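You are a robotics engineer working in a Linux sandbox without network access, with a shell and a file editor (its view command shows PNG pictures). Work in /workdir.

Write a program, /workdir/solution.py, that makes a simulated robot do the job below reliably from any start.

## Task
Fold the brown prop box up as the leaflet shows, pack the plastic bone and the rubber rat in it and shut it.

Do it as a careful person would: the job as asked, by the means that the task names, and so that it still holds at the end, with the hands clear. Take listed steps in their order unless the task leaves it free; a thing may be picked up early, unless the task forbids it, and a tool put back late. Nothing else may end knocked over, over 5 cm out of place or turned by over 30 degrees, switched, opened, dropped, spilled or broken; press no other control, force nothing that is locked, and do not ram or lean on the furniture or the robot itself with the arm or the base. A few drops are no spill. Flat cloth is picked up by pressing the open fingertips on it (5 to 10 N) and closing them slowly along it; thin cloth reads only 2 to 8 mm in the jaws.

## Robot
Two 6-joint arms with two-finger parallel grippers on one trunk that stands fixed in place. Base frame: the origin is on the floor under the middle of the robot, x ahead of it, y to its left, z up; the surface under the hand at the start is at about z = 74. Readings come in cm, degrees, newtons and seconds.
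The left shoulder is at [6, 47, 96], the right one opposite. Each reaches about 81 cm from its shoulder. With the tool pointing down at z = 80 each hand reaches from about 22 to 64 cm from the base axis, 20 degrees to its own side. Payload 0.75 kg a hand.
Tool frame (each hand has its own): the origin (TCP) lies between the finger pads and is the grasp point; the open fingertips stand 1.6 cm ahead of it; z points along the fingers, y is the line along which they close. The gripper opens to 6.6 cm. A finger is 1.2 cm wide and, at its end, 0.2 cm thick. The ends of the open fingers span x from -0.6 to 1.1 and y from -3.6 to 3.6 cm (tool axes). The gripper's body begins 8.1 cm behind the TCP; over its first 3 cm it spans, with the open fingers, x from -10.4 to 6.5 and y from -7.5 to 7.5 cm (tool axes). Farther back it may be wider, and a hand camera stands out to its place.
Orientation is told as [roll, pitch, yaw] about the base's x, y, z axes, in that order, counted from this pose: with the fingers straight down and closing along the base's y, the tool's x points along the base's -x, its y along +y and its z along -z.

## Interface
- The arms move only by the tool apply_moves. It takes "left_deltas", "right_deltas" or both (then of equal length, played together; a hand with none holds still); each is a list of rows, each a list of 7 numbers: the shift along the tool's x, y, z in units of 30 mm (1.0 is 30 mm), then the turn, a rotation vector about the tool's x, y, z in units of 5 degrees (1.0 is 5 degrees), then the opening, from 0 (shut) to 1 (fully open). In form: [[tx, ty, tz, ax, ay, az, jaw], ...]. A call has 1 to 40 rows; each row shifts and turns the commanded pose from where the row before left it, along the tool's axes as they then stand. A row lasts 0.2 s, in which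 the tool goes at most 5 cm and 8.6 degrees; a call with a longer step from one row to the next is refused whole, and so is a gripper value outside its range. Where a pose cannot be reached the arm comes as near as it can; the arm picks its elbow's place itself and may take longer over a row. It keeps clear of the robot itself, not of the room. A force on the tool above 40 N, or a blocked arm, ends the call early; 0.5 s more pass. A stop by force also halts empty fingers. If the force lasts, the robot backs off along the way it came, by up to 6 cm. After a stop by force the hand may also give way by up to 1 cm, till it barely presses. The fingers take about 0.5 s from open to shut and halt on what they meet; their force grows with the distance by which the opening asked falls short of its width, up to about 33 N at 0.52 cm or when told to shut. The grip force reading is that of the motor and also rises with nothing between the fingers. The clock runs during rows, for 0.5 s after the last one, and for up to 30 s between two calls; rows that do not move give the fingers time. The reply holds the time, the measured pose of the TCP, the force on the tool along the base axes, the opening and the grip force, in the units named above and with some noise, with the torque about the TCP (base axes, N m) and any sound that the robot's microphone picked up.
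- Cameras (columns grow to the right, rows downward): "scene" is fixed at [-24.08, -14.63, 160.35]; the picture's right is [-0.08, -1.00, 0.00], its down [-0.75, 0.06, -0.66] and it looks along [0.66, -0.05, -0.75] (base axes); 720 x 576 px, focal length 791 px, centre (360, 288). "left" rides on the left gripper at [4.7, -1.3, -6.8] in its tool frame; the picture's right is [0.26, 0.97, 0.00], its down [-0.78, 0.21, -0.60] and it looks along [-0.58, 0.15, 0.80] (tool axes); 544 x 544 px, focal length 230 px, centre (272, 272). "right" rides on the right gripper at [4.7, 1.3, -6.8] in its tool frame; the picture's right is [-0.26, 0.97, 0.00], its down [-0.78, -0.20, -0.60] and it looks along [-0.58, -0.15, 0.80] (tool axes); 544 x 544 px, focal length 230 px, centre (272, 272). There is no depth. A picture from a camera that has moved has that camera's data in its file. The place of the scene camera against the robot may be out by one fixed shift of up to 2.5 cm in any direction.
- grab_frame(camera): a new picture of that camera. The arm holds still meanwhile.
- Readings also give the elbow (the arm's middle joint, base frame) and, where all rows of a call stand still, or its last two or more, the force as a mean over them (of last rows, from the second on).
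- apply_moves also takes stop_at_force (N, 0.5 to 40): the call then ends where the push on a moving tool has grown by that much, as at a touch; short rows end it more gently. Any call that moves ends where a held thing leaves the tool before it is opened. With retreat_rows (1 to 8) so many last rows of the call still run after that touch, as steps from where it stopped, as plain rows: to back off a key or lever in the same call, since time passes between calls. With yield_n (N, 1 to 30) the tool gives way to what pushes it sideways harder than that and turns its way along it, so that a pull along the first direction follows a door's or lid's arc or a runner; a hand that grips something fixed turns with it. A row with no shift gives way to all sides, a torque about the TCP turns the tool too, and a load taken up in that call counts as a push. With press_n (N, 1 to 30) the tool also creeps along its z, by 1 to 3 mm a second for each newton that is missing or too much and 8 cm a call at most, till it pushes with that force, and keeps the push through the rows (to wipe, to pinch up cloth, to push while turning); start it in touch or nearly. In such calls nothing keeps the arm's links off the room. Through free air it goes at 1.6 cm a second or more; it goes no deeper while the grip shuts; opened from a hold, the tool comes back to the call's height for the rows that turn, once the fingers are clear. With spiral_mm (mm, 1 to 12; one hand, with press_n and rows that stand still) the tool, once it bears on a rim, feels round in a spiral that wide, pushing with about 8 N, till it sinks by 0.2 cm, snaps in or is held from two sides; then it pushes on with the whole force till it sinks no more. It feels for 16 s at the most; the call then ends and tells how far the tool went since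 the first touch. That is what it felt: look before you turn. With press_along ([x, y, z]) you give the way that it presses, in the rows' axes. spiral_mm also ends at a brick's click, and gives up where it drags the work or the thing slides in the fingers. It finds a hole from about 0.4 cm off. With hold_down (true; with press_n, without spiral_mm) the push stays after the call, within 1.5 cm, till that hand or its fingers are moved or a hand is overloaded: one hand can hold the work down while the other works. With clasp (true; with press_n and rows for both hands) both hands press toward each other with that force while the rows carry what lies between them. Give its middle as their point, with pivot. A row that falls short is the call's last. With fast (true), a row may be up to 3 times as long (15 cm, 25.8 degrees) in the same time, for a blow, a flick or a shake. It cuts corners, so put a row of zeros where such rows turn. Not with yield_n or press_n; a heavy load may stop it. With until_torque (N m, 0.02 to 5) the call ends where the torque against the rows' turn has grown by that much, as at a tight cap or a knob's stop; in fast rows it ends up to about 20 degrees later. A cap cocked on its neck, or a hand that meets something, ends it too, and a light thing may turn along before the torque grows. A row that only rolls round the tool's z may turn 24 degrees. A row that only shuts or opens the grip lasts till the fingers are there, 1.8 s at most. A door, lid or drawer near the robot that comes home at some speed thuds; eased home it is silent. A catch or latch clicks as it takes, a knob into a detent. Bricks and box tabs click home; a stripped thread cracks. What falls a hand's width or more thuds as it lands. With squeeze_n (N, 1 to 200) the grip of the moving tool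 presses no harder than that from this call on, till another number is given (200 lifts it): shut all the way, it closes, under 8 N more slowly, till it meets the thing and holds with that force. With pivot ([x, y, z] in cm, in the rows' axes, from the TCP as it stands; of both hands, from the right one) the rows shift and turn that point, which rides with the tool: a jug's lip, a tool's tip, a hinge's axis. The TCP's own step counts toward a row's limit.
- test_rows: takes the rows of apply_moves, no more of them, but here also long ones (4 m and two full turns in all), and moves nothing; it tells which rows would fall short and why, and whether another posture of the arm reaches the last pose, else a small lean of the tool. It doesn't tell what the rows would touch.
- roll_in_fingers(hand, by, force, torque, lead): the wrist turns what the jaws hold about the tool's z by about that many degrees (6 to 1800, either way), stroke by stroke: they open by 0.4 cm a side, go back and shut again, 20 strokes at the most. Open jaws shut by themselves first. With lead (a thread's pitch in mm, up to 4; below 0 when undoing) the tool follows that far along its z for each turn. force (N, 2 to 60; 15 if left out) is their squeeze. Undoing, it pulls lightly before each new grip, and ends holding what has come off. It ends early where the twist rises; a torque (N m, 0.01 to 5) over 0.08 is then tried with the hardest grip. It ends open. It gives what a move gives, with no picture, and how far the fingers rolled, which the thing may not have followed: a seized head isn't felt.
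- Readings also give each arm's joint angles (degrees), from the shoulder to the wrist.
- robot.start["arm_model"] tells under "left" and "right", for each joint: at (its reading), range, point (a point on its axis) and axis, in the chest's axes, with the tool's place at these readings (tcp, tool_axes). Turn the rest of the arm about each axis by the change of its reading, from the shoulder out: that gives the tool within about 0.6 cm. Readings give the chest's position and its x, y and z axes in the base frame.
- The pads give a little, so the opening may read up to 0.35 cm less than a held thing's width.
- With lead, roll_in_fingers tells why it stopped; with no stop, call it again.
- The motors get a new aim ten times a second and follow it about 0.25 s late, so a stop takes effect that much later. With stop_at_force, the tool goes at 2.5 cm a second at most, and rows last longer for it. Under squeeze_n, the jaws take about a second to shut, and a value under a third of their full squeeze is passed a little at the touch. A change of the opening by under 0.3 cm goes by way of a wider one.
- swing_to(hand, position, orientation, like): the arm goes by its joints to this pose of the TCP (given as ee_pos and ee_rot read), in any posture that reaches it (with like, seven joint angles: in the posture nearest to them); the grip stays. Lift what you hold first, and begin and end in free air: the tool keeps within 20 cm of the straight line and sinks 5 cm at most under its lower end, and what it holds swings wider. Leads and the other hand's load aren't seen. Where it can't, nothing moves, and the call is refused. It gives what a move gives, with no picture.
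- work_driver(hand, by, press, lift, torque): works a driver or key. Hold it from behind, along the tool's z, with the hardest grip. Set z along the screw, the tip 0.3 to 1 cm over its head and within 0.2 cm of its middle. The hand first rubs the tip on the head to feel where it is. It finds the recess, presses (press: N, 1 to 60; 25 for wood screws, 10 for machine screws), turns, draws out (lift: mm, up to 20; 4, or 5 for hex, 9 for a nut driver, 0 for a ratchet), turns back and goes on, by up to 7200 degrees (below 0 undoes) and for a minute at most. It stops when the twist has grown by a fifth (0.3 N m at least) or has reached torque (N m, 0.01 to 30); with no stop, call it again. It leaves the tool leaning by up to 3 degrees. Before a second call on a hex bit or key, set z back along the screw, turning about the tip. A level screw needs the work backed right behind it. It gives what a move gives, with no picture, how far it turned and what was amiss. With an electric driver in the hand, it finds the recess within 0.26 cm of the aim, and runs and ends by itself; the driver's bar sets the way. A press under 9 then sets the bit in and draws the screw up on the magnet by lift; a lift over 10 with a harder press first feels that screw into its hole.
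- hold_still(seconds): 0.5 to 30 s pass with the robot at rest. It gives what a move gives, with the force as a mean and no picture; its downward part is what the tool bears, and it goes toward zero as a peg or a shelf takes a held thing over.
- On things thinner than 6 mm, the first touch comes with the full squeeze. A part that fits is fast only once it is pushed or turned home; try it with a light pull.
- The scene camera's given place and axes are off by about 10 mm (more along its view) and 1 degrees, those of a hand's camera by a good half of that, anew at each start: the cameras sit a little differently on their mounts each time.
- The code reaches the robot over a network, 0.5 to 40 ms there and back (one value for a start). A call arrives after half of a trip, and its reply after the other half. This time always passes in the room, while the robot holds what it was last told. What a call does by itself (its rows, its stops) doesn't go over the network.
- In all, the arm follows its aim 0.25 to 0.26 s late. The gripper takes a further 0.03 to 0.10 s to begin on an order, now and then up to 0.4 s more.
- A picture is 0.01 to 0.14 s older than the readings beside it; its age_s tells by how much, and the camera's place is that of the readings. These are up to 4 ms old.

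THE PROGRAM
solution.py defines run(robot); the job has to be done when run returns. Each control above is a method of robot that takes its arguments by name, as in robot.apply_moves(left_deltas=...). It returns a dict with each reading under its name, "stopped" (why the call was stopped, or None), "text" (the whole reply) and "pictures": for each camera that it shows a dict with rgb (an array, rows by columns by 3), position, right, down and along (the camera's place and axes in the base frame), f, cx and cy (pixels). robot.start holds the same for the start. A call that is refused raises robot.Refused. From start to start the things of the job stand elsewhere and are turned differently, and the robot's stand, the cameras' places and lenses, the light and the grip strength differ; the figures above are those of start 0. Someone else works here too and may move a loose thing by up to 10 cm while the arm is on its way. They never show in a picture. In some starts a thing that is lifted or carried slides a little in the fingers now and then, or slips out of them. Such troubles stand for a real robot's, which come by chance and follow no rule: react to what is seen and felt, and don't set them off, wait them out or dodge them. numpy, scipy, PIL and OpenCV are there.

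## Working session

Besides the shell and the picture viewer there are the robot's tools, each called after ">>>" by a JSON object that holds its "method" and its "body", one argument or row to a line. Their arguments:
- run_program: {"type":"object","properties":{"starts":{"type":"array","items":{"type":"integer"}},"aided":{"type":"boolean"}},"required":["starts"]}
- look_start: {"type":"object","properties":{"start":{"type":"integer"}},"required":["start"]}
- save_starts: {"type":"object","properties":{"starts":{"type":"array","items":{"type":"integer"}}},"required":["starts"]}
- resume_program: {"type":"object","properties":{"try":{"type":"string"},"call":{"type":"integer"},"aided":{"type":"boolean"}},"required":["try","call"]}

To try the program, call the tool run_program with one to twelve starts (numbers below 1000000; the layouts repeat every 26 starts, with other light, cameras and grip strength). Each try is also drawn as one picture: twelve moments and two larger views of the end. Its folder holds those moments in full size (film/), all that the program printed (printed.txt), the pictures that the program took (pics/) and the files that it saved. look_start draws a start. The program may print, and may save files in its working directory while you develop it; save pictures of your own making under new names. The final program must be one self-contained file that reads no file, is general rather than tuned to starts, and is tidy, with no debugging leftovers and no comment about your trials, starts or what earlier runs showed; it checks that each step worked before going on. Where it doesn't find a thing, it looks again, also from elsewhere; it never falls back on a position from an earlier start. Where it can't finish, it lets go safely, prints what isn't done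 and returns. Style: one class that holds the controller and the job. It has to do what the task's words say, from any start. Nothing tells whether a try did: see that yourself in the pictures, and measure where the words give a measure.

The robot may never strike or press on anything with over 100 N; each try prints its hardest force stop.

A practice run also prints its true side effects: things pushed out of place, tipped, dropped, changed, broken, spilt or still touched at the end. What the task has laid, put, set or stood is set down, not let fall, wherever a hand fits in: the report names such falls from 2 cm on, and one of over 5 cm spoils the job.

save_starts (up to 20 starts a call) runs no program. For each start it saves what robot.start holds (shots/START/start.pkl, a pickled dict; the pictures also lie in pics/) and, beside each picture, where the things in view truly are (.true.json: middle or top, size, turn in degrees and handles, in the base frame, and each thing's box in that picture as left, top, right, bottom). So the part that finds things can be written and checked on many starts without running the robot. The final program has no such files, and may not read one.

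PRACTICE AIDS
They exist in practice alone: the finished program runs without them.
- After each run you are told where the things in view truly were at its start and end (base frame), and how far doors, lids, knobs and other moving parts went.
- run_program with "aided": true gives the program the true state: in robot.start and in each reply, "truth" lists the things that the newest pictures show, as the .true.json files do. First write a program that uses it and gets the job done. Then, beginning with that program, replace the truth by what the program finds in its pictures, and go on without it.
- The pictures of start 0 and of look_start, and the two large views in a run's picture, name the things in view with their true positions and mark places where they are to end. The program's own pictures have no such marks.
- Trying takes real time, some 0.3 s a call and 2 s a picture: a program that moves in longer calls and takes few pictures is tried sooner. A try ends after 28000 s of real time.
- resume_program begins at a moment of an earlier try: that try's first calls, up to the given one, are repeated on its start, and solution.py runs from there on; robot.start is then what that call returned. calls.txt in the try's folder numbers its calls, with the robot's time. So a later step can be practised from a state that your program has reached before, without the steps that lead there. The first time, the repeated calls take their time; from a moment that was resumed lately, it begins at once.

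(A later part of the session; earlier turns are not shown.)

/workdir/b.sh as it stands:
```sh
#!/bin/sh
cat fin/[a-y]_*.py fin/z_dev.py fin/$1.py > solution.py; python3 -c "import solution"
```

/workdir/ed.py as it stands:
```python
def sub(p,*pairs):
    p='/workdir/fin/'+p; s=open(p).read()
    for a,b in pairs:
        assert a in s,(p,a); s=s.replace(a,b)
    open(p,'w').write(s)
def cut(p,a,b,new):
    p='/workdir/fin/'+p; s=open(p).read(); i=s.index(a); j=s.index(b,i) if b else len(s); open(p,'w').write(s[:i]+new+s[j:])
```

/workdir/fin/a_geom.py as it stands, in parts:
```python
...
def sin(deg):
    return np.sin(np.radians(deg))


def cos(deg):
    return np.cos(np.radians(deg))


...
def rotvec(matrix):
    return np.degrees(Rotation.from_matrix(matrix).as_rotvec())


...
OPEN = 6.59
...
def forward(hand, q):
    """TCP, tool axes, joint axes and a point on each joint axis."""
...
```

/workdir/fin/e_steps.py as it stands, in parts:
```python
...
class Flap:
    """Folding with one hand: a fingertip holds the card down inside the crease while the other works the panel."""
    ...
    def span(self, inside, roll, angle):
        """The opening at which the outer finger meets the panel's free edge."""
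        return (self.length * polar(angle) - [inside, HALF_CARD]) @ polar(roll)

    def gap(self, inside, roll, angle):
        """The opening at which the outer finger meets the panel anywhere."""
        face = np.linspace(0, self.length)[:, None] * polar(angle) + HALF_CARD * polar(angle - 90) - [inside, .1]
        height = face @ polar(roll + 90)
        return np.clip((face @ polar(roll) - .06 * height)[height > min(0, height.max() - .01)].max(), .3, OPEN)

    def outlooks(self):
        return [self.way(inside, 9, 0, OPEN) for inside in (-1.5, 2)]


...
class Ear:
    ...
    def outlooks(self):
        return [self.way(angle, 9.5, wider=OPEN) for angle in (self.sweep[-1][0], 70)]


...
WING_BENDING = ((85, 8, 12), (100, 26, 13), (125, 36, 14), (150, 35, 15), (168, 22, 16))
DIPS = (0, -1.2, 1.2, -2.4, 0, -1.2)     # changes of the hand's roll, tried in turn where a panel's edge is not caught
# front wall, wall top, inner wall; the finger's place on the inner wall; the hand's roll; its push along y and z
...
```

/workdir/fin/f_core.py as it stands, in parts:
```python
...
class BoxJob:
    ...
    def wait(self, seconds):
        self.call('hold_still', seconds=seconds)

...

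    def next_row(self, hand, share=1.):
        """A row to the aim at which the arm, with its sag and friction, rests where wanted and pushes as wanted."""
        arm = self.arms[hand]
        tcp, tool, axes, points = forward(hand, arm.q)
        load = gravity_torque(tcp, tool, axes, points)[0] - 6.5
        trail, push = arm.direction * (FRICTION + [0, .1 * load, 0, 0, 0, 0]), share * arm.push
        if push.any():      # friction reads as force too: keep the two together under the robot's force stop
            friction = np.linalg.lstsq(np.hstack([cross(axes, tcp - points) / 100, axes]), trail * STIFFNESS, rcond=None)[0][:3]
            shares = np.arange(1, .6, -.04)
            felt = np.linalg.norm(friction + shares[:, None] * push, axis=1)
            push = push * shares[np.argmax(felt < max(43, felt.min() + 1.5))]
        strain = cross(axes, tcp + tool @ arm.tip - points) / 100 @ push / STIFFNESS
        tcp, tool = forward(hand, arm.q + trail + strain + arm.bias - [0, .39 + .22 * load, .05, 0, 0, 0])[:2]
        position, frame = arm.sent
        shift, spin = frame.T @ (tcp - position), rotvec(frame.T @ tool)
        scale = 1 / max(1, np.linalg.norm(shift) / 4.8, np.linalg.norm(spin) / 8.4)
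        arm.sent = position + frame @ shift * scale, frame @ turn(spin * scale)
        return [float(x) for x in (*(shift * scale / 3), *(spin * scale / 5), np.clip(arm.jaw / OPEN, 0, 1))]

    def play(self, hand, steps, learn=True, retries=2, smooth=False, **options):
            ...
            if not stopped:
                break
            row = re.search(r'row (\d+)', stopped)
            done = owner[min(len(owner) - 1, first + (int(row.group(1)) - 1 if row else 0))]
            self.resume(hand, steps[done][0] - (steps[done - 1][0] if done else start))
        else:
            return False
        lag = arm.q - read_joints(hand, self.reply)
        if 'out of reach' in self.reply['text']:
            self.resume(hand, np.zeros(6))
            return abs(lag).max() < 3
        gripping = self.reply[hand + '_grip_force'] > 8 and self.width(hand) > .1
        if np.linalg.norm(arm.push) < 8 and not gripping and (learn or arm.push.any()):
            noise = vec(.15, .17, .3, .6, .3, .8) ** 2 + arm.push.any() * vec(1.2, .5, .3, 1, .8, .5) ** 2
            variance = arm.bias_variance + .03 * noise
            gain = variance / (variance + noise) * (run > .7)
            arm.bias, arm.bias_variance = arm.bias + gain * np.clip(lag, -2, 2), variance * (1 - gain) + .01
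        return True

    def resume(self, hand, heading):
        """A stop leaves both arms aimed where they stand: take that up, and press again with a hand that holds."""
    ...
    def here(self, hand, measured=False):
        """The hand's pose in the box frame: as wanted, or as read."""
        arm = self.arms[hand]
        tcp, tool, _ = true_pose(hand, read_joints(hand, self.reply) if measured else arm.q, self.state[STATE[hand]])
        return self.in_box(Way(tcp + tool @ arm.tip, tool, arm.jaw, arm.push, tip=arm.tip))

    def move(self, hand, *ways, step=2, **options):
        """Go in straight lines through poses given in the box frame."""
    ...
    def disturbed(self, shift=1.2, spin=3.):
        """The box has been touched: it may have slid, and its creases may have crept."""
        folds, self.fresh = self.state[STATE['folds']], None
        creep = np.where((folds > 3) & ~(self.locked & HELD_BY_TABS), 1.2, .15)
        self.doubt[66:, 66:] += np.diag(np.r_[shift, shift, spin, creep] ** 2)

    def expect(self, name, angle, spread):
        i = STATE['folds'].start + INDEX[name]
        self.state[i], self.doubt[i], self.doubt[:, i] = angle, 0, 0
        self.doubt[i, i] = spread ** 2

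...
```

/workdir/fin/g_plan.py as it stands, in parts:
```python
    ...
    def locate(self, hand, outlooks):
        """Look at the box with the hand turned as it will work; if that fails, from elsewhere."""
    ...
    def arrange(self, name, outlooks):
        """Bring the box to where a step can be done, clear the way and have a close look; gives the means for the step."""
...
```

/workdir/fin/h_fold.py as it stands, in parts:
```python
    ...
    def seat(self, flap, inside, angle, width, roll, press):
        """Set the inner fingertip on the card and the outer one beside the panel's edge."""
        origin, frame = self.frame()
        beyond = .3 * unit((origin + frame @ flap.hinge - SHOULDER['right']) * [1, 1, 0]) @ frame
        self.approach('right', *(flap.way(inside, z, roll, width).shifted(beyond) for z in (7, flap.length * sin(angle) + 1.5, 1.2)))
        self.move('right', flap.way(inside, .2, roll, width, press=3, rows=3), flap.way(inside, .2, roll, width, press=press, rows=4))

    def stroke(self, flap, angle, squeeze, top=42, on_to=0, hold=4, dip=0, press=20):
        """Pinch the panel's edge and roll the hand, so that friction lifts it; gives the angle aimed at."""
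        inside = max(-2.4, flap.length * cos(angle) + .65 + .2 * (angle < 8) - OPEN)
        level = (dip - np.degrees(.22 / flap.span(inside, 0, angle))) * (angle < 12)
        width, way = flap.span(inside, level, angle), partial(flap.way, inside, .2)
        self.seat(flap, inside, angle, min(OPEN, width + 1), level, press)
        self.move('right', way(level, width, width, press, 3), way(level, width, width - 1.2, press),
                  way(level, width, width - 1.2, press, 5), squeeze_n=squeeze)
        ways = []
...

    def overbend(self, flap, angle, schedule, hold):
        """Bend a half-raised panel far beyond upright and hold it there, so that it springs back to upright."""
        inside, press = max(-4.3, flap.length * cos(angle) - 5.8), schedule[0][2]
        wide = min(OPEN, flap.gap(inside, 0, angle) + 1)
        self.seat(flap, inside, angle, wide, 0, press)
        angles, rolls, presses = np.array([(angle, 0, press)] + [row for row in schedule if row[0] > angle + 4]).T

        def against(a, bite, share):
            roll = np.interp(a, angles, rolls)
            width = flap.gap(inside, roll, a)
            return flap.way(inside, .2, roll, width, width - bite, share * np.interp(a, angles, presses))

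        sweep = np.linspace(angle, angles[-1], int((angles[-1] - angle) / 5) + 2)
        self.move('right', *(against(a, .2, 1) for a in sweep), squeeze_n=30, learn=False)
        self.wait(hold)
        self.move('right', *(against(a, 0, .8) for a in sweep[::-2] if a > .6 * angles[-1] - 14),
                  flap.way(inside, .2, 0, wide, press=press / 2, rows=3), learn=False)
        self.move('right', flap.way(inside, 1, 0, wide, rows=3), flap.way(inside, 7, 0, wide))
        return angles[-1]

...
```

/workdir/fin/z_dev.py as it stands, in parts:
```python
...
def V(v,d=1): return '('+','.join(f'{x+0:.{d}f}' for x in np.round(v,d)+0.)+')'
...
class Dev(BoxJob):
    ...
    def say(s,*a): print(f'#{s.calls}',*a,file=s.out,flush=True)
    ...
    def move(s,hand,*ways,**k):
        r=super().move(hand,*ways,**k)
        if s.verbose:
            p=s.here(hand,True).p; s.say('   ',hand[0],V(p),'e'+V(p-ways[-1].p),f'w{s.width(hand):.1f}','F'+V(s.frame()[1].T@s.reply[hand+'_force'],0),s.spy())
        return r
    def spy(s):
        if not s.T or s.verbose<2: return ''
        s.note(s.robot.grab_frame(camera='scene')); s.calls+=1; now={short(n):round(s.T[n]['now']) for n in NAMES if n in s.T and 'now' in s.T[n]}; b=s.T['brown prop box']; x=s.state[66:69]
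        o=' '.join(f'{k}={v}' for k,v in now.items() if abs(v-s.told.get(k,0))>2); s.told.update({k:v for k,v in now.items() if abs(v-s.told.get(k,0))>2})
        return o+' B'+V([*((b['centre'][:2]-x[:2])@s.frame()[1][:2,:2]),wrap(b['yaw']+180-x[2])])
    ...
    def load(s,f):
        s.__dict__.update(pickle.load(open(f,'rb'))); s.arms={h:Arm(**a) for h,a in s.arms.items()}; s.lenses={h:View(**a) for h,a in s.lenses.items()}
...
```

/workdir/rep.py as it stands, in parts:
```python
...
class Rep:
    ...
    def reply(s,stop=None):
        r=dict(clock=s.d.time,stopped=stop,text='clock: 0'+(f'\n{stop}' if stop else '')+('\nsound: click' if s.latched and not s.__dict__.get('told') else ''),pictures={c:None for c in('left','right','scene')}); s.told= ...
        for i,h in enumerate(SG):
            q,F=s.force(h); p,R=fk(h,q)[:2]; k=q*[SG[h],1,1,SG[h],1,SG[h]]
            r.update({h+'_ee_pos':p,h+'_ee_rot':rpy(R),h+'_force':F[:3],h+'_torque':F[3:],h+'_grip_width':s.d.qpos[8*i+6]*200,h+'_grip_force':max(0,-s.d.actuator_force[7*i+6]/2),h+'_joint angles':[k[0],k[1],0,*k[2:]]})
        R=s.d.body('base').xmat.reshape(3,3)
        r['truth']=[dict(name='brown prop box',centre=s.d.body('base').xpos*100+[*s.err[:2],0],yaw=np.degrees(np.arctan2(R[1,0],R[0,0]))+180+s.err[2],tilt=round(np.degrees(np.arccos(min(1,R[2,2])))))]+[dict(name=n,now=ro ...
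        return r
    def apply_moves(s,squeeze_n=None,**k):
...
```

View /workdir/v/a.png

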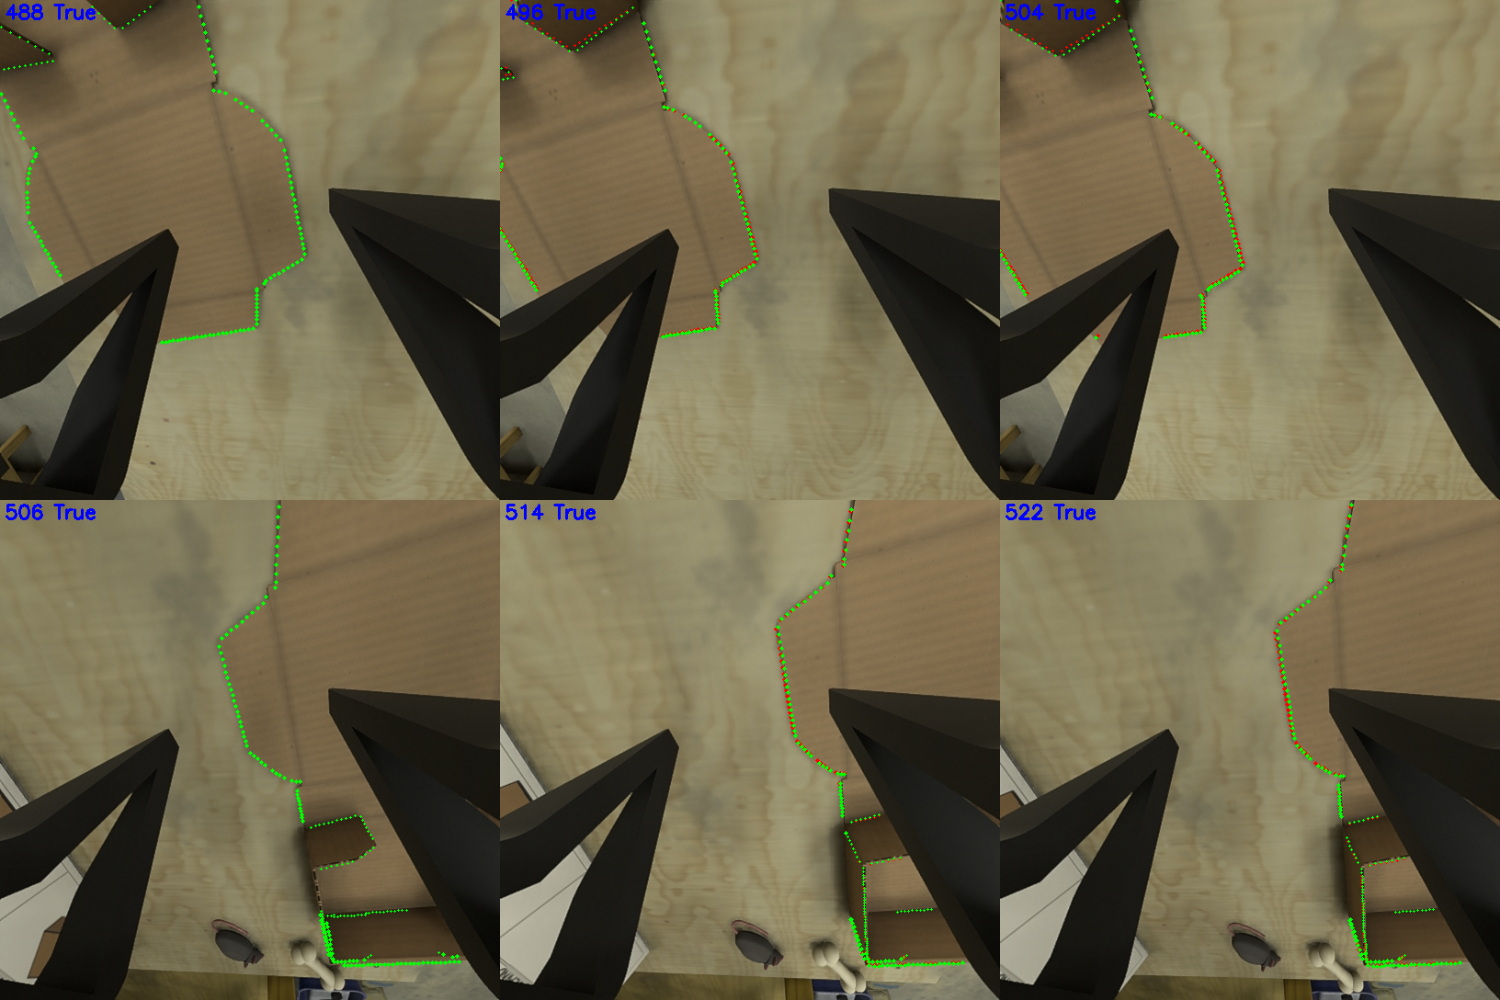

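```bash
cd /workdir; grep -rh "out of reach" runs/*/printed.txt runs/*/log.txt 2>/dev/null | cut -c1-520 | sed 's/[0-9]\+/N/g' | sort | uniq -c | sort -rn | head -8; cat runs/058_start15/printed.txt | head; grep "==" runs/058_start15/log.txt; python3 - <<'E'
import re,collections
for r in ('058_start15',):
    L=[l.split() for l in open(f'/workdir/runs/{r}/calls.txt') if re.match(r'\d+ ',l)]
    c=collections.Counter(l[3] for l in L); print(c)
E
```

```text
     10 #N - r (-N.N,-N.N,N.N) e(N.N,N.N,N.N) F(N,-N,N) wN.N | ls=N B(N.N,N.N)N right hand out of reach, approached as far as the arm can: row N (row N: the arm would meet the robot's body; short by N
     10 #N - r (-N.N,-N.N,N.N) e(-N.N,N.N,N.N) F(N,-N,N) wN.N | ls=N B(N.N,N.N)N right hand out of reach, approached as far as the arm can: row N (row N: the arm would meet the robot's body; short by N
      9 #N - r (-N.N,-N.N,N.N) e(N.N,N.N,N.N) F(N,N,N) wN.N | ls=N B(N.N,N.N)N right hand out of reach, approached as far as the arm can: row N (row N: the arm would meet the robot's body; short by N
      8 #N - r (-N.N,-N.N,N.N) e(-N.N,-N.N,-N.N) F(N,-N,N) wN.N | ls=N B(N.N,N.N)N right hand out of reach, approached as far as the arm can: row N (row N: the arm would meet the robot's body; short by N
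      5 #N - r (-N.N,-N.N,N.N) e(N.N,N.N,N.N) F(-N,-N,N) wN.N | ls=N B(N.N,N.N)N right hand out of reach, approached as far as the arm can: row N (row N: the arm would meet the robot's body; short by N
      4 #N back r (-N.N,-N.N,N.N) e(N.N,-N.N,N.N) F(-N,-N,N) wN.N |  B(N.N,N.N)N right hand out of reach, approached as far as the arm can: row N (row N: the arm would meet the robot's body; short by N.N cm and N.N degrees)
      4 #N - r (-N.N,-N.N,N.N) e(N.N,-N.N,-N.N) F(N,-N,N) wN.N | ls=N B(N.N,N.N)N right hand out of reach, approached as far as the arm can: row N (row N: the arm would meet the robot's body; short by N
      4 #N - r (-N.N,-N.N,N.N) e(-N.N,N.N,N.N) F(N,N,N) wN.N | ls=N B(N.N,N.N)N right hand out of reach, approached as far as the arm can: row N (row N: the arm would meet the robot's body; short by N
#0 == 0 finding the things t=0 real=0
#17 == 1 measuring the right hand t=30 real=45
#31 == 2 raising the left side t=65 real=88
#76 == 3 raising the right side t=220 real=297
#120 == 4 turning the left front ear in t=355 real=493
#138 == 5 turning the right front ear in t=416 real=574
#157 == 6 turning the left back ear in t=470 real=645
#175 == 7 turning the right back ear in t=525 real=712
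#212 == 8 creasing the top of the front wall t=632 real=848
#356 == 9 locking the front wall t=892 real=1189
#422 == 10 raising the left lid wing t=1041 real=1401
#478 == SETBACK raising the left lid wing the right hand met something on its way
#482 == 10 raising the left lid wing t=1223 real=1622
#638 == SETBACK raising the left lid wing the left lid wing does not stay up
#642 == 10 raising the left lid wing t=1737 real=2311
#721 == 11 raising the right lid wing t=2019 real=2667
#756 == 12 creasing the lid flap t=2147 real=2816
#775 == 13 raising the back wall t=2212 real=2917
#801 == 14 packing the rubber rat t=2252 real=2994
#827 == 15 packing the plastic bone t=2300 real=3057
#839 == 16 shutting the lid t=2335 real=3100
#880 == END t=2413 real=3252 True ['rubber rat', 'plastic bone']
Counter({'apply_moves': 603, 'grab_frame': 219, 'hold_still': 58})
```

```bash
cd /workdir; grep -rh "out of reach" runs/*/printed.txt runs/*/log.txt 2>/dev/null | grep -o "out of reach.*" | sed 's/[0-9]\+/N/g' | cut -c1-330 | sort | uniq -c | sort -rn | head -12; ls *.md notes* 2>/dev/null; grep -n "out of reach" *.py dev/*.py 2>/dev/null | grep -v solution | cut -c1-220 | head
```

```text
     93 out of reach, approached as far as the arm can: row N (row N: the arm would meet the robot's body; short by N
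     40 out of reach, approached as far as the arm can: row N (row N: the arm would meet the robot's body; short by N.N cm and N.N degrees)
     18 out of reach, approached as far as the arm can: row N (row N: the arm would meet the robot's body; short by N.N cm and N.N degrees)"]
      6 out of reach, approached as far as the arm can: row N (row N: the arm is stretched; short by N.N cm and N.N degrees)']
      3 out of reach, approached as far as the arm can: row N (row N: the arm can't take that pose from this posture;
      1 out of reach, approached as far as the arm can: row N (row N: the arm can't take that pose from this posture; short by N.N cm and N.N degrees)"]
      1 out of reach, approached as far as the arm can: row N (row N: joint N at its end (N is at the shoulder); short by N.N cm and N.N degrees)']
rep.py:86:                if margin(q)<0: stop='out of reach'
dev/ctl2.py:41:        if 'out of reach' in r['text']: s.cmd[h]=(p,R); s.q[h]=readq(h,r); s.F[h]=np.zeros(3); s.sg[h]=np.zeros(6)
dev/ctl2.py:45:    extra=note+' '.join(extra).replace(' hand','').replace('out of reach, approached as far as the arm can','OUT').split('(the readings')[0].split('; the commanded')[0]
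dev/e6.py:8:        if r['stopped'] or 'out of reach' in r['text']: b.say(r['text'])
dev/lib1.py:73:        if r['stopped'] or 'out of reach' in r['text']: s.cmd[h]=(p,R); s.q[h]=readq(h,r)
dev/lib2.py:45:            if r['stopped'] or 'out of reach' in r['text']:
dev/lib2.py:49:        extra=' '.join(extra).replace('stopped: ','').replace('the force on the tool passed its limit','F').replace(' hand','').replace('out of reach, approached as far as the arm can','OUT').split('(the r
```

```bash
cd /workdir; cat > fin/x3.py <<'E'
def run(robot):
    r=robot.start; print(r['right_ee_pos'],r['right_ee_rot'])
    r=robot.apply_moves(right_deltas=[[-1.3,0,0,0,0,0,1]]*12); print(r['right_ee_pos'],r['right_ee_rot'],r['stopped'],[l for l in r['text'].split('\n') if 'reach' in l])
    r=robot.apply_moves(right_deltas=[[1.3,0,0,0,0,0,1]]*6); print(r['right_ee_pos'],r['right_ee_rot'],r['stopped'],[l for l in r['text'].split('\n') if 'reach' in l])
    r=robot.apply_moves(right_deltas=[[-1.3,0,0,0,0,0,1]]*6+[[1.3,0,0,0,0,0,1]]*6); print(r['right_ee_pos'],r['right_ee_rot'],r['stopped'],[l for l in r['text'].split('\n') if 'reach' in l])
    r=robot.apply_moves(right_deltas=[[0,0,0,0,0,0,1]]*2); print(r['right_ee_pos'],r['right_ee_rot'],r['stopped'],[l for l in r['text'].split('\n') if 'reach' in l])
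E
./b.sh x3
```

```text
(no output)
```

>>> {"method": "run_program", "body": {
  "starts": [15],
  "aided": true
}}

```text
start 15: the program ran to its end; ended at 8 s after 4 calls; force stops 0; side effects: none; picture: runs/059_start15/film.png
truly, at the start (base frame, cm): brown prop box middle [40.5, -20.6, 74.1], turned 171.0 degrees; plastic bone middle [35.2, 7.5, 75.2], turned -18.0 degrees; brown prop box inside top [40.4, -20.7, 74.3], turned 171.0 degrees; rubber rat middle [54.8, 8.9, 75.3], turned -136.0 degrees; brown prop box right side middle [30.0, -18.8, 74.1], turned to 0.0 degrees (shut 90.0, open 0.0); brown prop box right front ear middle [31.8, -7.7, 74.1], turned to -0.0 degrees (shut 90.0, open 0.0); brown prop box front wall middle [42.3, -9.6, 74.1], turned to -0.0 degrees (shut 90.0, open 0.0); brown prop box wall top middle [42.7, -6.8, 74.1], turned to -0.0 degrees (shut 90.0, open 0.0); brown prop box right back ear middle [28.2, -29.8, 74.1], turned to 0.0 degrees (shut 90.0, open 0.0); brown prop box inner wall middle [43.2, -4.1, 74.1], turned to 0.0 degrees (shut 90.0, open 0.0); brown prop box back wall middle [38.6, -31.5, 74.1], turned to -0.0 degrees (shut 90.0, open 0.0); brown prop box left side middle [50.9, -22.3, 74.1], turned to 0.0 degrees (shut 90.0, open 0.0); brown prop box left front ear middle [52.8, -11.2, 74.1], turned to -0.0 degrees (shut 90.0, open 0.0); brown prop box left back ear middle [49.1, -33.2, 74.1], turned to 0.0 degrees (shut 90.0, open 0.0); brown prop box right lid wing middle [27.4, -40.8, 74.1], turned to 0.0 degrees (shut 90.0, open 0.0); brown prop box lid middle [36.9, -42.0, 74.1], turned to 0.0 degrees (shut 90.0, open 0.0)
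truly, at the end (base frame, cm): brown prop box middle [40.5, -20.6, 74.1], turned 171.0 degrees; plastic bone middle [35.2, 7.5, 75.2], turned -18.0 degrees; brown prop box inside top [40.4, -20.7, 74.3], turned 171.0 degrees; rubber rat middle [54.8, 8.9, 75.3], turned -136.0 degrees; brown prop box right side middle [30.0, -18.8, 74.1], turned to 0.0 degrees (shut 90.0, open 0.0); brown prop box right front ear middle [31.8, -7.7, 74.1], turned to -0.0 degrees (shut 90.0, open 0.0); brown prop box right back ear middle [28.2, -29.8, 74.1], turned to 0.0 degrees (shut 90.0, open 0.0); brown prop box front wall middle [42.3, -9.6, 74.1], turned to -0.0 degrees (shut 90.0, open 0.0); brown prop box wall top middle [42.7, -6.8, 74.1], turned to -0.0 degrees (shut 90.0, open 0.0); brown prop box inner wall middle [43.2, -4.1, 74.1], turned to 0.0 degrees (shut 90.0, open 0.0); brown prop box back wall middle [38.6, -31.5, 74.1], turned to -0.0 degrees (shut 90.0, open 0.0); brown prop box right lid wing middle [27.4, -40.8, 74.1], turned to 0.0 degrees (shut 90.0, open 0.0); brown prop box left side middle [50.9, -22.3, 74.1], turned to 0.0 degrees (shut 90.0, open 0.0); brown prop box left front ear middle [52.8, -11.2, 74.1], turned to -0.0 degrees (shut 90.0, open 0.0); brown prop box lid middle [36.9, -42.0, 74.1], turned to 0.0 degrees (shut 90.0, open 0.0); brown prop box left back ear middle [49.1, -33.2, 74.1], turned to 0.0 degrees (shut 90.0, open 0.0)
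truly, parts that move: brown prop box right side turns from 90 (shut) to 0 (open) degrees: 0 at the start, 0 to 0 on the way, 0 at the end; brown prop box right front ear turns from 90 (shut) to 0 (open) degrees: -0 at the start, -0 to -0 on the way, -0 at the end; brown prop box front wall turns from 90 (shut) to 0 (open) degrees: -0 at the start, -0 to -0 on the way, -0 at the end; brown prop box wall top turns from 90 (shut) to 0 (open) degrees: -0 at the start, -0 to -0 on the way, -0 at the end; brown prop box right back ear turns from 90 (shut) to 0 (open) degrees: 0 at the start, 0 to 0 on the way, 0 at the end; brown prop box inner wall turns from 90 (shut) to 0 (open) degrees: 0 at the start, 0 to 0 on the way, 0 at the end; brown prop box back wall turns from 90 (shut) to 0 (open) degrees: -0 at the start, -0 to -0 on the way, -0 at the end; brown prop box left side turns from 90 (shut) to 0 (open) degrees: 0 at the start, 0 to 0 on the way, 0 at the end
[31.79, -15.68, 104.27] [-0.6, 0.4, 0.0]
[49.25, -15.54, 102.99] [-1.2, 1.7, -0.1] None ['right hand out of reach, approached as far as the arm can: row 5 (row 5: the arm is stretched; short by 2.0 cm and 0.0 degrees)']
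[26.3, -15.53, 103.84] [-1.2, 0.9, -0.1] None []
[26.22, -15.5, 103.91] [-1.2, 0.8, -0.1] None []
[26.09, -15.52, 103.89] [-1.2, 0.8, 0.0] None []
```

```bash
cd /workdir; python3 - <<'E'
import pickle,glob,numpy as np,re
np.set_printoptions(precision=2,suppress=True,linewidth=200)
for r in sorted(glob.glob('runs/05[78]_*')):
    f=sorted(glob.glob(r+'/state*.pkl'),key=lambda x:int(re.findall(r'(\d+)\.pkl',x)[0]))[-1]
    d=pickle.load(open(f,'rb')); sd=np.sqrt(np.diag(d['doubt']))
    print(f[5:],'R off',d['state'][30:36],'sag',d['state'][42:46],sd[42:46],'L sag',d['state'][12:16])
E
for s in 1 7 12 15; do python3 lg.py 058_start$s 0 9999 | grep -E "^#[0-9]+ (2ls|3rs|8wt|11rlw|12lf)" | sed 's/|! right OUT[^|]*degrees) ([0-9]*/o/g' | cut -c1-420; done;  python3 lg.py 058_start1 495 549 | cut -c1-300
```

```text
057_start1/state503.pkl R off [-0.21  0.05  0.05  0.54  1.55  1.98] sag [ 0.02 -0.05  0.06  0.04] [0.02 0.06 0.21 0.23] L sag [-0.01  0.03  0.05  0.49]
057_start12/state171.pkl R off [-0.03 -0.04  0.02 -0.49  0.8  -0.52] sag [0.02 0.   0.12 0.03] [0.03 0.07 0.28 0.32] L sag [ 0.02 -0.01  0.16 -0.11]
057_start15/state93.pkl R off [ 0.43 -0.13  0.16 -0.45 -2.37 -0.2 ] sag [ 0.02 -0.05 -0.24 -0.11] [0.02 0.06 0.26 0.26] L sag [0. 0. 0. 0.]
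057_start7/state75.pkl R off [-0.09 -0.26 -0.01  0.3   0.91  1.27] sag [0.01 0.03 0.01 0.02] [0.03 0.07 0.33 0.33] L sag [0. 0. 0. 0.]
058_start1/state677.pkl R off [-0.2   0.05  0.07  0.55  1.61  1.9 ] sag [ 0.03 -0.05  0.08  0.29] [0.02 0.06 0.21 0.23] L sag [0.01 0.06 0.09 0.53]
058_start12/state797.pkl R off [ 0.16  0.45 -0.37 -0.52  0.91 -0.39] sag [-0.01 -0.04  0.16 -0.03] [0.02 0.06 0.21 0.24] L sag [ 0.03  0.01  0.01 -0.01]
058_start15/state839.pkl R off [ 0.56  0.    0.17 -0.47 -2.37 -0.1 ] sag [ 0.02  0.01 -0.1  -0.17] [0.02 0.05 0.23 0.22] L sag [ 0.01  0.02 -0.47  0.45]
058_start7/state665.pkl R off [-0.19  0.17 -0.26  0.25  1.    1.33] sag [-0.01  0.03  0.01  0.21] [0.02 0.06 0.24 0.25] L sag [ 0.03 -0.02 -0.03  0.13]
#31 2ls: |drag (37,-3,-1)>(38,-24,12) |S 15/16 |S 27/28 |S 36/36 |S 69/69 |O 84/84
#84 3rs: |drag (32,-22,5)>(40,-24,6) |S 27/27 |S 52/53 |S 72/71 |O |! r:F40(-5.1,0.3,1.6) 86/87
#217 8wt: |S |! r:left (-0.4,15.1,1.4) wt=-1~3/2 |S |S |! r:left (-0.2,15.3,1.4) wt=0/3 |S wt=0/5 |S wt=1/5 |S |S wt=2/6 |S #325 SETBACK creasing the top of the front wall the inner wall cannot be lifted
#329 8wt: |drag (38,-28,12)>(36,-24,12) |S wt=4/8 |S wt=5/8 |S wt=7/11 |drag (37,-25,15)>(36,-8,6) |! l:F40(-2.9,18.7,1.1) wt=55/56
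#549 11rlw: |drag (34,-9,-3)>(40,-10,0) |S 35~3/35 |S 74/74 |O 99/100
#585 12lf: |S 30~3/35 |S 64/67
#31 2ls: |drag (49,-19,-12)>(38,-24,-6) |S 5/5 |S 17/17 |S 27/28 |S 37/36 |drag (35,-22,-10)>(38,-24,-6) |S 69/69 |O 83/82
#102 3rs: |drag (35,-23,-7)>(44,-24,12) |S 26/25 |S 46/46 |S 72/72 |O 85/86
#238 8wt: |S wt=-1~3/1 |S wt=-2~3/2 |S wt=-3~3/2 |S |S |S wt=-1~3/2 |S wt=2~3/2,iw=-0/7 |drag (44,-28,16)>(44,-24,18) iw=-0/7 |S wt=6~3/2,iw=-0/10 |carry plastic bone 2.5 left (46,14,300) (0.0,0.0,-1.0) iw=-0/10 wt=8/2,iw=-0/10 wt=8/2,iw=-0/10 |carry plastic bone 2.5 left (46,14,300) (0.0,0.0,-1.0) |sight plastic bone True (43.5,9.8,60.0) (0.0,-0.3,1.0) |carry plastic bone 2.5 left (46,14,300) (0.0,0.0,-1.0) wt=8/2,i
#31 2ls: |carry rubber rat 2.2 left (28,18,90) (0.0,0.4,-0.9) |carry rubber rat 2.2 left (28,18,90) (0.0,0.4,-0.9) [#48 BAD l 29:1.00] |sight rubber rat True (54.0,26.0,12.0) (0.4,-0.6,2.0) |carry rubber rat 2.3 left (28,18,270) (0.2,0.5,-0.8) |sight rubber rat True (28.3,18.0,90.0) (0.7,0.6,2.0) |drag (46,4,-37)>(44,-16,-30) |S o 1/0 |S |! r:F40(10.3,-1.0,0.2) #78 SETBACK raising the left side the right hand met som
#82 2ls: |S o 3/3 |drag (38,-16,-32)>(44,-16,-30) |! r:F40(-0.1,0.1,0.4) |S o 21/23 |drag (39,-16,-34)>(44,-16,-30) |! r:F40(-0.1,0.0,0.3) |S o 35~3/36 |S |! r:F40(8.7,-0.4,0.2) #133 SETBACK raising the left side the right hand met something on its way
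#137 2ls: |S o |! r:F40(7.8,-0.1,1.1) 34~3/26 |drag (40,-14,-34)>(44,-16,-30) |S o 35/36 |drag (41,-15,-36)>(44,-16,-30) |! r:F40(-0.2,0.0,0.3) |S o |! r:F40(7.5,0.0,1.1) 57/58 |drag (42,-14,-35)>(44,-16,-30) |O [#210 BAD r 14:1.00] 81/81
#214 3rs: |drag (42,-15,-34)>(42,-24,6) |S 27/28 |S |! r:F40(-7.8,0.3,2.1) 27/24 |S 46/54 |S |! r:left (-7.0,-0.1,1.1) 80/79 |O 86/85
#361 8wt: |S |! r:left (-0.5,15.3,1.4) o- wt=6~4/2 |S |! r:F40(-0.9,15.7,0.1) #379 SETBACK creasing the top of the front wall the right hand met something on its way
#383 8wt: |S wt=-0~3/2 |S wt=-1~3/4 |S wt=2~3/5 |S wt=1~3/6 |S |S wt=2~3/6 |drag (42,-28,10)>(42,-24,6) |S wt=6~3/6,iw=-0/5 |S wt=9/6,iw=-0/7 iw=-0/7 wt=59~3/51,iw=-0/10
#31 2ls: |S o 10/10 |S |! r:F40(9.8,-0.8,0.1) 32/33 |S 37/36 |S 71/71 |O 83/82
#76 3rs: |drag (36,-22,-13)>(42,-24,6) |S 22~4/27 |S 51/52 |S 71/71 |O 86/87
#212 8wt: |S wt=1/1 |S wt=2~3/2 |S wt=4~3/4 |S wt=6~3/4 |S wt=9~3/5,iw=-0/6 |carry plastic bone 2.3 left (42,10,330) (0.1,0.2,-1.0) iw=-0/6 |carry plastic bone 2.3 left (42,10,330) (0.1,0.2,-1.0) [#296 BAD l 7:0.09] |sight plastic bone False |sight plastic bone True (32.4,5.9,156.0) (-2.8,-1.6,-6.0) |carry plastic bone 2.3 left (42,10,330) (0.1,0.1,-1.0) [#300 BAD l 2:0.02] |sight plastic bone True (33.0,5.6,162.0) (
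#721 11rlw: |S 1/2 |S 30~3/32 |S 64/62 |O 103/98
#756 12lf: |S 20~5/33 |S 67/67
#495 10llw: |S 12~5/3 |S 25~3/11 |S |! r:F40(7.1,-23.3,0.5) 29~3/24 |S 39~3/34 |S 68/67 |O 92/95
#549 11rlw: |drag (34,-9,-3)>(40,-10,0)
```

```bash
cd /workdir; python3 - <<'E'
from ed import *
cut('f_core.py',"    def next_row(self, hand, share=1.):","        arm = self.arms[hand]\n        tcp, tool, axes, points",'''    def command(self, hand, share=1.):
        """The pose to command so that the arm, with its sag and friction, rests where wanted and pushes as wanted."""
''')
sub('f_core.py',('''        tcp, tool = forward(hand, arm.q + trail + strain + arm.bias - [0, .39 + .22 * load, .05, 0, 0, 0])[:2]
        position, frame = arm.sent
''','''        return forward(hand, arm.q + trail + strain + arm.bias - [0, .39 + .22 * load, .05, 0, 0, 0])[:2]

    def next_row(self, hand, share=1.):
        arm, (tcp, tool) = self.arms[hand], self.command(hand, share)
        position, frame = arm.sent
'''),
('''        if 'out of reach' in self.reply['text']:
            self.resume(hand, np.zeros(6))
            return abs(lag).max() < 3
''','''        if 'out of reach' in self.reply['text'] and not arm.push.any():     # the robot's aim has stayed within reach
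            arm.q = arm.q - lag
            arm.sent = self.command(hand)
            return abs(lag).max() < 3
'''))
sub('z_dev.py',("p=s.here(hand,True).p; s.say('   ',hand[0],V(p),'e'+V(p-ways[-1].p),","h=s.here(hand,True); p=h.p; s.say('   ',hand[0],V(p),'e'+V(p-ways[-1].p),'r'+V(rotvec(h.R@ways[-1].R.T)),f'j{ways[-1].jaw:.1f}',"))
E
cat > fin/x3.py <<'E'
def run(robot):
    s=Dev(robot); s.load('/workdir/runs/058_start7/state486.pkl')
    name='left lid wing'
    for dip in (0,2.4,-2.4):
        s.verbose=0
        flap,=s.arrange(name,Flap.outlooks); s.verbose=2
        angle=s.T[name]['now']; squeeze=11; press=20; top=42
        s.say('EXP dip',dip,'angle',angle,V(flap.along),flap.slant,flap.corner,V(s.arms['right'].q,0))
        inside = max(-2.4, flap.length * cos(angle) + .65 + .2 * (angle < 8) - OPEN)
        level = (dip - np.degrees(.22 / flap.span(inside, 0, angle))) * (angle < 12)
        width, way = flap.span(inside, level, angle), partial(flap.way, inside, .2)
        s.seat(flap, inside, angle, min(OPEN, width + 1), level, press)
        s.move('right', way(level, width, width, press, 3), squeeze_n=squeeze)
        s.move('right', way(level, width, width - 1.2, press),way(level, width, width - 1.2, press, 5), squeeze_n=squeeze)
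        ways = []
        for roll in (level + 2, level + 4, *np.linspace(level + 7, top, 11)):
            peak = roll + np.degrees(np.arcsin(min(.95, sin(angle) - inside * sin(roll) / flap.length)))
            width = flap.span(inside, roll, peak)
            ways.append(way(roll, width, width - 1.2, press * np.interp(roll, [10, top], [1, .8])))
        for part in (ways[:3],ways[3:7],ways[7:]): s.move('right', *part)
        s.verbose=0
        rest = .55 * (peak - 25)
        wide, roll = min(OPEN, flap.gap(inside, 0, rest) + 1.2), top / 2 * (peak <= 90)
        back = [way(top, width, press=.8 * press), way(top, wide, press=.8 * press, rows=4), way(roll, wide, press=press / 2)]
        s.move('right', *back, way(roll, wide, press=press / 2, rows=2), flap.way(inside, 1.2, roll, wide, rows=3), flap.way(inside, 7, 0, wide), learn=False)
        s.disturbed(); s.say(s.spy()); s.locate('right', flap.outlooks()); s.expect(name,s.T[name]['now'],1)
E
./b.sh x3
```

```text
(no output)
```

>>> {"method": "resume_program", "body": {
  "try": "058_start7",
  "call": 486,
  "aided": true
}}

```text
start 7: the program ran to its end; ended at 1236 s after 55 calls; force stops 1, the hardest at 40 N; side effects: none; picture: runs/060_start7/film.png
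truly, at the start (base frame, cm): brown prop box middle [49.1, -19.3, 74.1], turned 168.0 degrees; plastic bone middle [43.5, 10.1, 75.2], turned 59.0 degrees; brown prop box inside top [49.1, -19.5, 74.3], turned 168.0 degrees; rubber rat middle [57.7, 8.7, 75.3], turned 136.0 degrees; brown prop box right back ear middle [36.5, -28.0, 74.1], turned to 0.0 degrees (shut 90.0, open 0.0); brown prop box back wall middle [46.8, -30.2, 74.1], turned to -0.0 degrees (shut 90.0, open 0.0); brown prop box right lid wing middle [35.2, -38.9, 74.1], turned to 0.0 degrees (shut 90.0, open 0.0); brown prop box right side middle [38.7, -17.1, 74.1], turned to 0.0 degrees (shut 90.0, open 0.0); brown prop box lid middle [44.6, -40.6, 74.1], turned to 0.0 degrees (shut 90.0, open 0.0); brown prop box right front ear middle [41.0, -6.1, 74.1], turned to -0.0 degrees (shut 90.0, open 0.0); brown prop box left back ear middle [57.2, -32.3, 74.1], turned to 0.0 degrees (shut 90.0, open 0.0); brown prop box left lid wing middle [54.0, -42.9, 74.1], turned to 0.0 degrees (shut 90.0, open 0.0); brown prop box lid flap middle [42.6, -50.5, 74.1], turned to 0.0 degrees (shut 90.0, open 0.0); brown prop box left side middle [59.5, -21.5, 74.1], turned to 0.0 degrees (shut 90.0, open 0.0); brown prop box inner wall middle [52.5, -3.0, 74.1], turned to 0.0 degrees (shut 90.0, open 0.0); brown prop box front wall middle [51.4, -8.4, 74.1], turned to -0.0 degrees (shut 90.0, open 0.0)
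truly, at the end (base frame, cm): brown prop box middle [37.8, -7.4, 74.2], turned -172.0 degrees; plastic bone middle [45.4, 14.6, 75.2], turned 119.0 degrees; brown prop box inside top [37.8, -7.5, 74.3], turned -172.0 degrees; rubber rat middle [57.7, 8.7, 75.3], turned 136.0 degrees; brown prop box left lid wing middle [50.2, -28.0, 74.2], turned to 1.3 degrees (shut 90.0, open 0.0); brown prop box lid middle [40.6, -28.9, 74.1], turned to 0.0 degrees (shut 90.0, open 0.0); brown prop box left back ear middle [44.3, -15.2, 76.6], turned to 83.2 degrees (shut 90.0, open 0.0); brown prop box lid flap middle [41.9, -39.0, 74.2], turned to 0.2 degrees (shut 90.0, open 0.0); brown prop box back wall middle [39.2, -18.4, 74.2], turned to -0.0 degrees (shut 90.0, open 0.0); brown prop box right lid wing middle [31.1, -30.5, 74.2], turned to 0.7 degrees (shut 90.0, open 0.0); brown prop box right back ear middle [33.5, -16.6, 76.6], turned to 83.1 degrees (shut 90.0, open 0.0); brown prop box left side middle [45.9, -6.3, 76.6], turned to 89.7 degrees (shut 90.0, open 0.0); brown prop box right side middle [29.7, -8.4, 76.6], turned to 89.7 degrees (shut 90.0, open 0.0); brown prop box left front ear middle [41.9, 1.6, 76.6], turned to 89.6 degrees (shut 90.0, open 0.0); brown prop box wall top middle [36.7, 0.9, 79.0], turned to 93.9 degrees (shut 90.0, open 0.0); brown prop box inner wall middle [36.7, 0.5, 76.6], turned to 85.2 degrees (shut 90.0, open 0.0)
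truly, parts that move: brown prop box right back ear turns from 90 (shut) to 0 (open) degrees: 0 at the start, -24.1 to 142.4 on the way, 83.1 at the end; brown prop box back wall turns from 90 (shut) to 0 (open) degrees: -0 at the start, -0.4 to 0.4 on the way, -0 at the end; brown prop box right lid wing turns from 90 (shut) to 0 (open) degrees: 0 at the start, 0 to 0.7 on the way, 0.7 at the end; brown prop box right side turns from 90 (shut) to 0 (open) degrees: 0 at the start, 0 to 146.5 on the way, 89.7 at the end; brown prop box lid turns from 90 (shut) to 0 (open) degrees: 0 at the start, -0.3 to 0.2 on the way, 0 at the end; brown prop box right front ear turns from 90 (shut) to 0 (open) degrees: -0 at the start, -23.7 to 145.6 on the way, 89.6 at the end; brown prop box left back ear turns from 90 (shut) to 0 (open) degrees: 0 at the start, -7.5 to 142.3 on the way, 83.2 at the end; brown prop box left lid wing turns from 90 (shut) to 0 (open) degrees: 0 at the start, 0 to 8.7 on the way, 1.3 at the end
```

```bash
cd /workdir; cut -c1-200 runs/060*/log.txt
```

```text
#488   look r ok 104:0.87 (40,-8,10)e(0.1,-0.1,-0.6) 
#488 EXP dip 0 angle 0.3 (0.0,1.0,0.0) 18 -1 (15,36,80,19,64,84)
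#490     r (9.7,-23.1,1.6) e(0.2,0.2,0.5) r(0.3,-0.6,-0.3) j6.6 w6.6 F(-2,-1,6) ls=90 lfe=90 rfe=90 fw=89 wt=94 iw=85 B(-0.1,0.2,0.6)
#492     r (9.3,-23.2,-0.1) e(0.1,0.1,-0.2) r(0.2,-0.2,0.2) j6.6 w6.6 F(7,1,21)  B(-0.1,0.2,0.6)
#494     r (9.0,-23.2,0.0) e(0.2,0.1,-0.1) r(0.1,-0.1,0.1) j5.7 w5.7 F(21,2,5)  B(0.0,0.1,0.6)
#496     r (8.9,-23.3,0.0) e(0.1,0.0,-0.1) r(-0.3,-0.3,-0.2) j4.5 w4.7 F(0,0,6)  B(-0.4,0.1,-0.4)
#498     r (8.8,-23.3,0.3) e(0.0,0.0,-0.2) r(-0.2,0.2,-0.2) j4.5 w4.7 F(20,0,5) llw=9 B(-0.5,0.1,-0.4)
#500     r (8.4,-23.3,0.8) e(-0.1,0.0,-0.3) r(0.0,0.5,-0.2) j4.3 w4.3 F(17,-1,4) llw=0 B(-0.6,0.2,-0.4)
#502     r (7.6,-23.5,1.4) e(-0.2,-0.2,-0.4) r(0.1,1.2,-0.8) j3.8 w3.8 F(2,0,18)  B(-0.7,0.3,-0.4)
#503 
#505   look r ok 106:0.92 (39,-7,9)e(0.1,-0.1,0.5) 
#507   look r ok 103:0.82 106:0.85 (39,-7,9)e(0.1,-0.1,0.4) ls=90~1/90 rs=90~1/90 lfe=90~2/90 rfe=90~2/90 lbe=81~1/83 rbe=81~1/83 fw=88~1/89 wt=92~2/94 iw=88~2/85
#507 EXP dip 2.4 angle 0.3 (0.0,-1.0,0.0) 12 -1 (27,37,76,-13,70,-70)
#509     r (9.6,-23.1,1.2) e(0.1,0.1,0.0) r(0.1,-0.1,0.2) j6.6 w6.6 F(-3,-1,5)  B(-0.1,0.1,-0.4)
#511     r (9.2,-23.2,0.1) e(0.0,0.1,-0.1) r(0.1,-0.1,0.3) j6.6 w6.5 F(2,1,23)  B(-0.1,0.1,-0.4)
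#513     r (8.6,-23.1,0.1) e(-0.2,0.2,-0.1) r(0.5,-0.1,0.1) j5.7 w5.8 F(10,1,7)  B(-0.2,0.1,-0.4)
#515     r (8.5,-23.1,0.1) e(-0.3,0.2,-0.1) r(0.3,-0.1,-0.2) j4.5 w4.6 F(12,3,8)  B(-0.2,0.1,-0.4)
#517     r (8.5,-23.1,0.4) e(-0.3,0.2,-0.2) r(0.3,0.4,-0.3) j4.5 w4.5 F(16,5,8)  B(-0.2,0.1,-0.4)
#519     r (8.2,-23.2,0.9) e(-0.3,0.1,-0.3) r(0.4,0.6,-0.3) j4.3 w4.3 F(14,5,5)  B(-0.2,0.1,-0.4)
#521     r (7.6,-23.1,1.6) e(-0.2,0.2,-0.3) r(0.3,0.5,0.2) j3.8 w4.0 F(5,0,18)  B(-0.2,0.1,-0.4)
#522 
#524   look r ok 99:0.80 101:0.81 (39,-7,9)e(0.2,-0.1,-0.3) ls=90~1/90 rs=91~1/90 lfe=90~2/90 rfe=90~2/90 lbe=81~2/83 rbe=81~1/83 fw=88~1/89 wt=92~2/94 iw=87~2/85
#524 EXP dip -2.4 angle 0.3 (0.0,-1.0,0.0) 12 -1 (27,37,76,-13,70,-70)
#526     r (9.6,-23.2,1.0) e(0.1,0.0,0.1) r(0.2,-0.5,-0.2) j6.6 w6.6 F(2,0,5)  B(-0.1,0.1,0.3)
#528     r (9.4,-23.3,0.1) e(0.2,0.0,0.1) r(0.0,-0.5,-0.5) j6.6 w6.5 F(1,1,27)  B(-0.1,0.1,0.3)
#530     r (9.5,-23.3,0.0) e(0.7,0.0,0.1) r(0.5,-1.5,-0.6) j5.7 w5.9 F(24,5,5)  B(-0.1,0.1,0.3)
#532     r (9.2,-23.2,0.0) e(0.4,0.1,0.0) r(0.6,-1.2,-0.5) j4.5 w4.6 F(7,0,6)  B(-0.1,0.1,0.3)
#534     r (8.8,-23.2,0.2) e(0.0,0.1,-0.1) r(0.5,0.2,-0.1) j4.5 w4.6 F(19,5,7) llw=5 B(-0.6,0.1,0.3)
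#536     r (8.3,-23.3,0.8) e(-0.3,0.0,-0.2) r(0.3,0.4,-0.1) j4.4 w4.3 F(14,6,7) llw=1 B(-0.7,0.1,-0.7)
#538     r (7.6,-23.3,1.4) e(-0.2,0.0,-0.4) r(0.2,0.9,0.2) j3.8 w3.6 F(6,0,17)  B(-0.7,0.1,-0.7)
#539 
#541   look r ok 99:0.79 99:0.81 (38,-7,7)e(0.1,-0.1,-0.6) ls=90~0/90 rs=91~1/90 lfe=90~2/90 rfe=90~2/90 lbe=81~2/83 rbe=81~2/83 fw=88~1/89 wt=91~2/94 iw=87~2/85
```

```bash
cd /workdir; python3 - <<'E'
from ed import *
cut('h_fold.py',"    def stroke(self","    def overbend",'''    def stroke(self, flap, angle, squeeze, top=42, on_to=0, hold=4, dip=0, press=26):
        """Pinch the panel's edge and roll the hand, so that friction lifts it.  Gives the angle reached, or None."""
        inside = max(-2.4, flap.length * cos(angle) + .65 + .2 * (angle < 8) - OPEN)
        level = (dip - np.degrees(.22 / flap.span(inside, 0, angle))) * (angle < 20)
        width, way = flap.span(inside, level, angle), partial(flap.way, inside, .2)
        self.seat(flap, inside, angle, min(OPEN, width + 1), level, press)
        pinch = [way(level + roll, width, width - bite, press) for roll, bite in PINCHING]
        self.move('right', way(level, width, width, press, 3), *pinch, squeeze_n=squeeze)
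        slid = np.clip(width - self.width('right') - .15, 0, None)
        caught, held = slid < min(PINCHING[-1][1] - .6, .3 - inside), inside + slid
        roll, peak, ways = level + PINCHING[-1][0], angle, []
        for roll in np.linspace(roll + 2, top, 12) if caught else ():
            peak = roll + np.degrees(np.arcsin(min(.95, sin(angle) - held * sin(roll) / flap.length)))
            width = flap.span(held, roll, peak)
            ways.append(way(roll, width, width - 1.2, press * np.interp(roll, [10, top], [1, .7])))
        press *= .7

        def against(a, roll, bite):
            return way(roll, flap.gap(held, roll, a), flap.gap(held, roll, a) - bite, press)

        if caught:
            self.move('right', *ways)
            if on_to > peak > top + 42:
                self.move('right', *(against(a, top, .3) for a in np.linspace(peak, on_to, 8)), squeeze_n=22, learn=False)
                peak = on_to
            self.wait(hold)
        rest = max(angle, .55 * (peak - 25))
        wide, upright = min(OPEN, flap.gap(held, 0, rest) + 1.2), roll / 2 * (peak <= 90)
        if peak > 90:
            back = [against(a, np.interp(a, [rest, 90, peak], [0, 5, top]), -.3) for a in np.linspace(peak, rest, 12)]
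        else:
            back = [way(roll, width, press=press), way(roll, wide, press=press, rows=4), way(upright, wide, press=10)]
        self.move('right', *back, way(upright, wide, press=10, rows=2), flap.way(inside, 1.2, upright, wide, rows=3),
                  flap.way(inside, 7, 0, wide), learn=False)
        return peak if caught else None

''')
sub('e_steps.py',("DIPS = (","PINCHING = ((0, .3), (.4, .6), (.8, .9), (1.2, 1.2), (1.8, 1.5), (2.6, 1.7), (3.6, 1.8), (5, 1.8))     # the hand's roll and the jaws' bite\nDIPS = ("))
E
cat > fin/x3.py <<'E'
def run(robot):
    s=Dev(robot); s.load('/workdir/runs/058_start7/state486.pkl')
    name='left lid wing'
    for dip in (0,-1,0,0):
        s.verbose=0
        flap,=s.arrange(name,Flap.outlooks); s.verbose=2
        angle=s.T[name]['now']
        if angle>55: break
        s.say('EXP dip',dip,'angle',angle,V(flap.along),flap.slant,flap.corner)
        s.say('peak',s.stroke(flap,angle,11,dip=dip,on_to=125)); s.verbose=0
        s.disturbed(); s.expect(name,s.T[name]['now'],4); s.locate('right', flap.outlooks()); s.expect(name,s.T[name]['now'],1)
E
./b.sh x3
```

```text
(no output)
```

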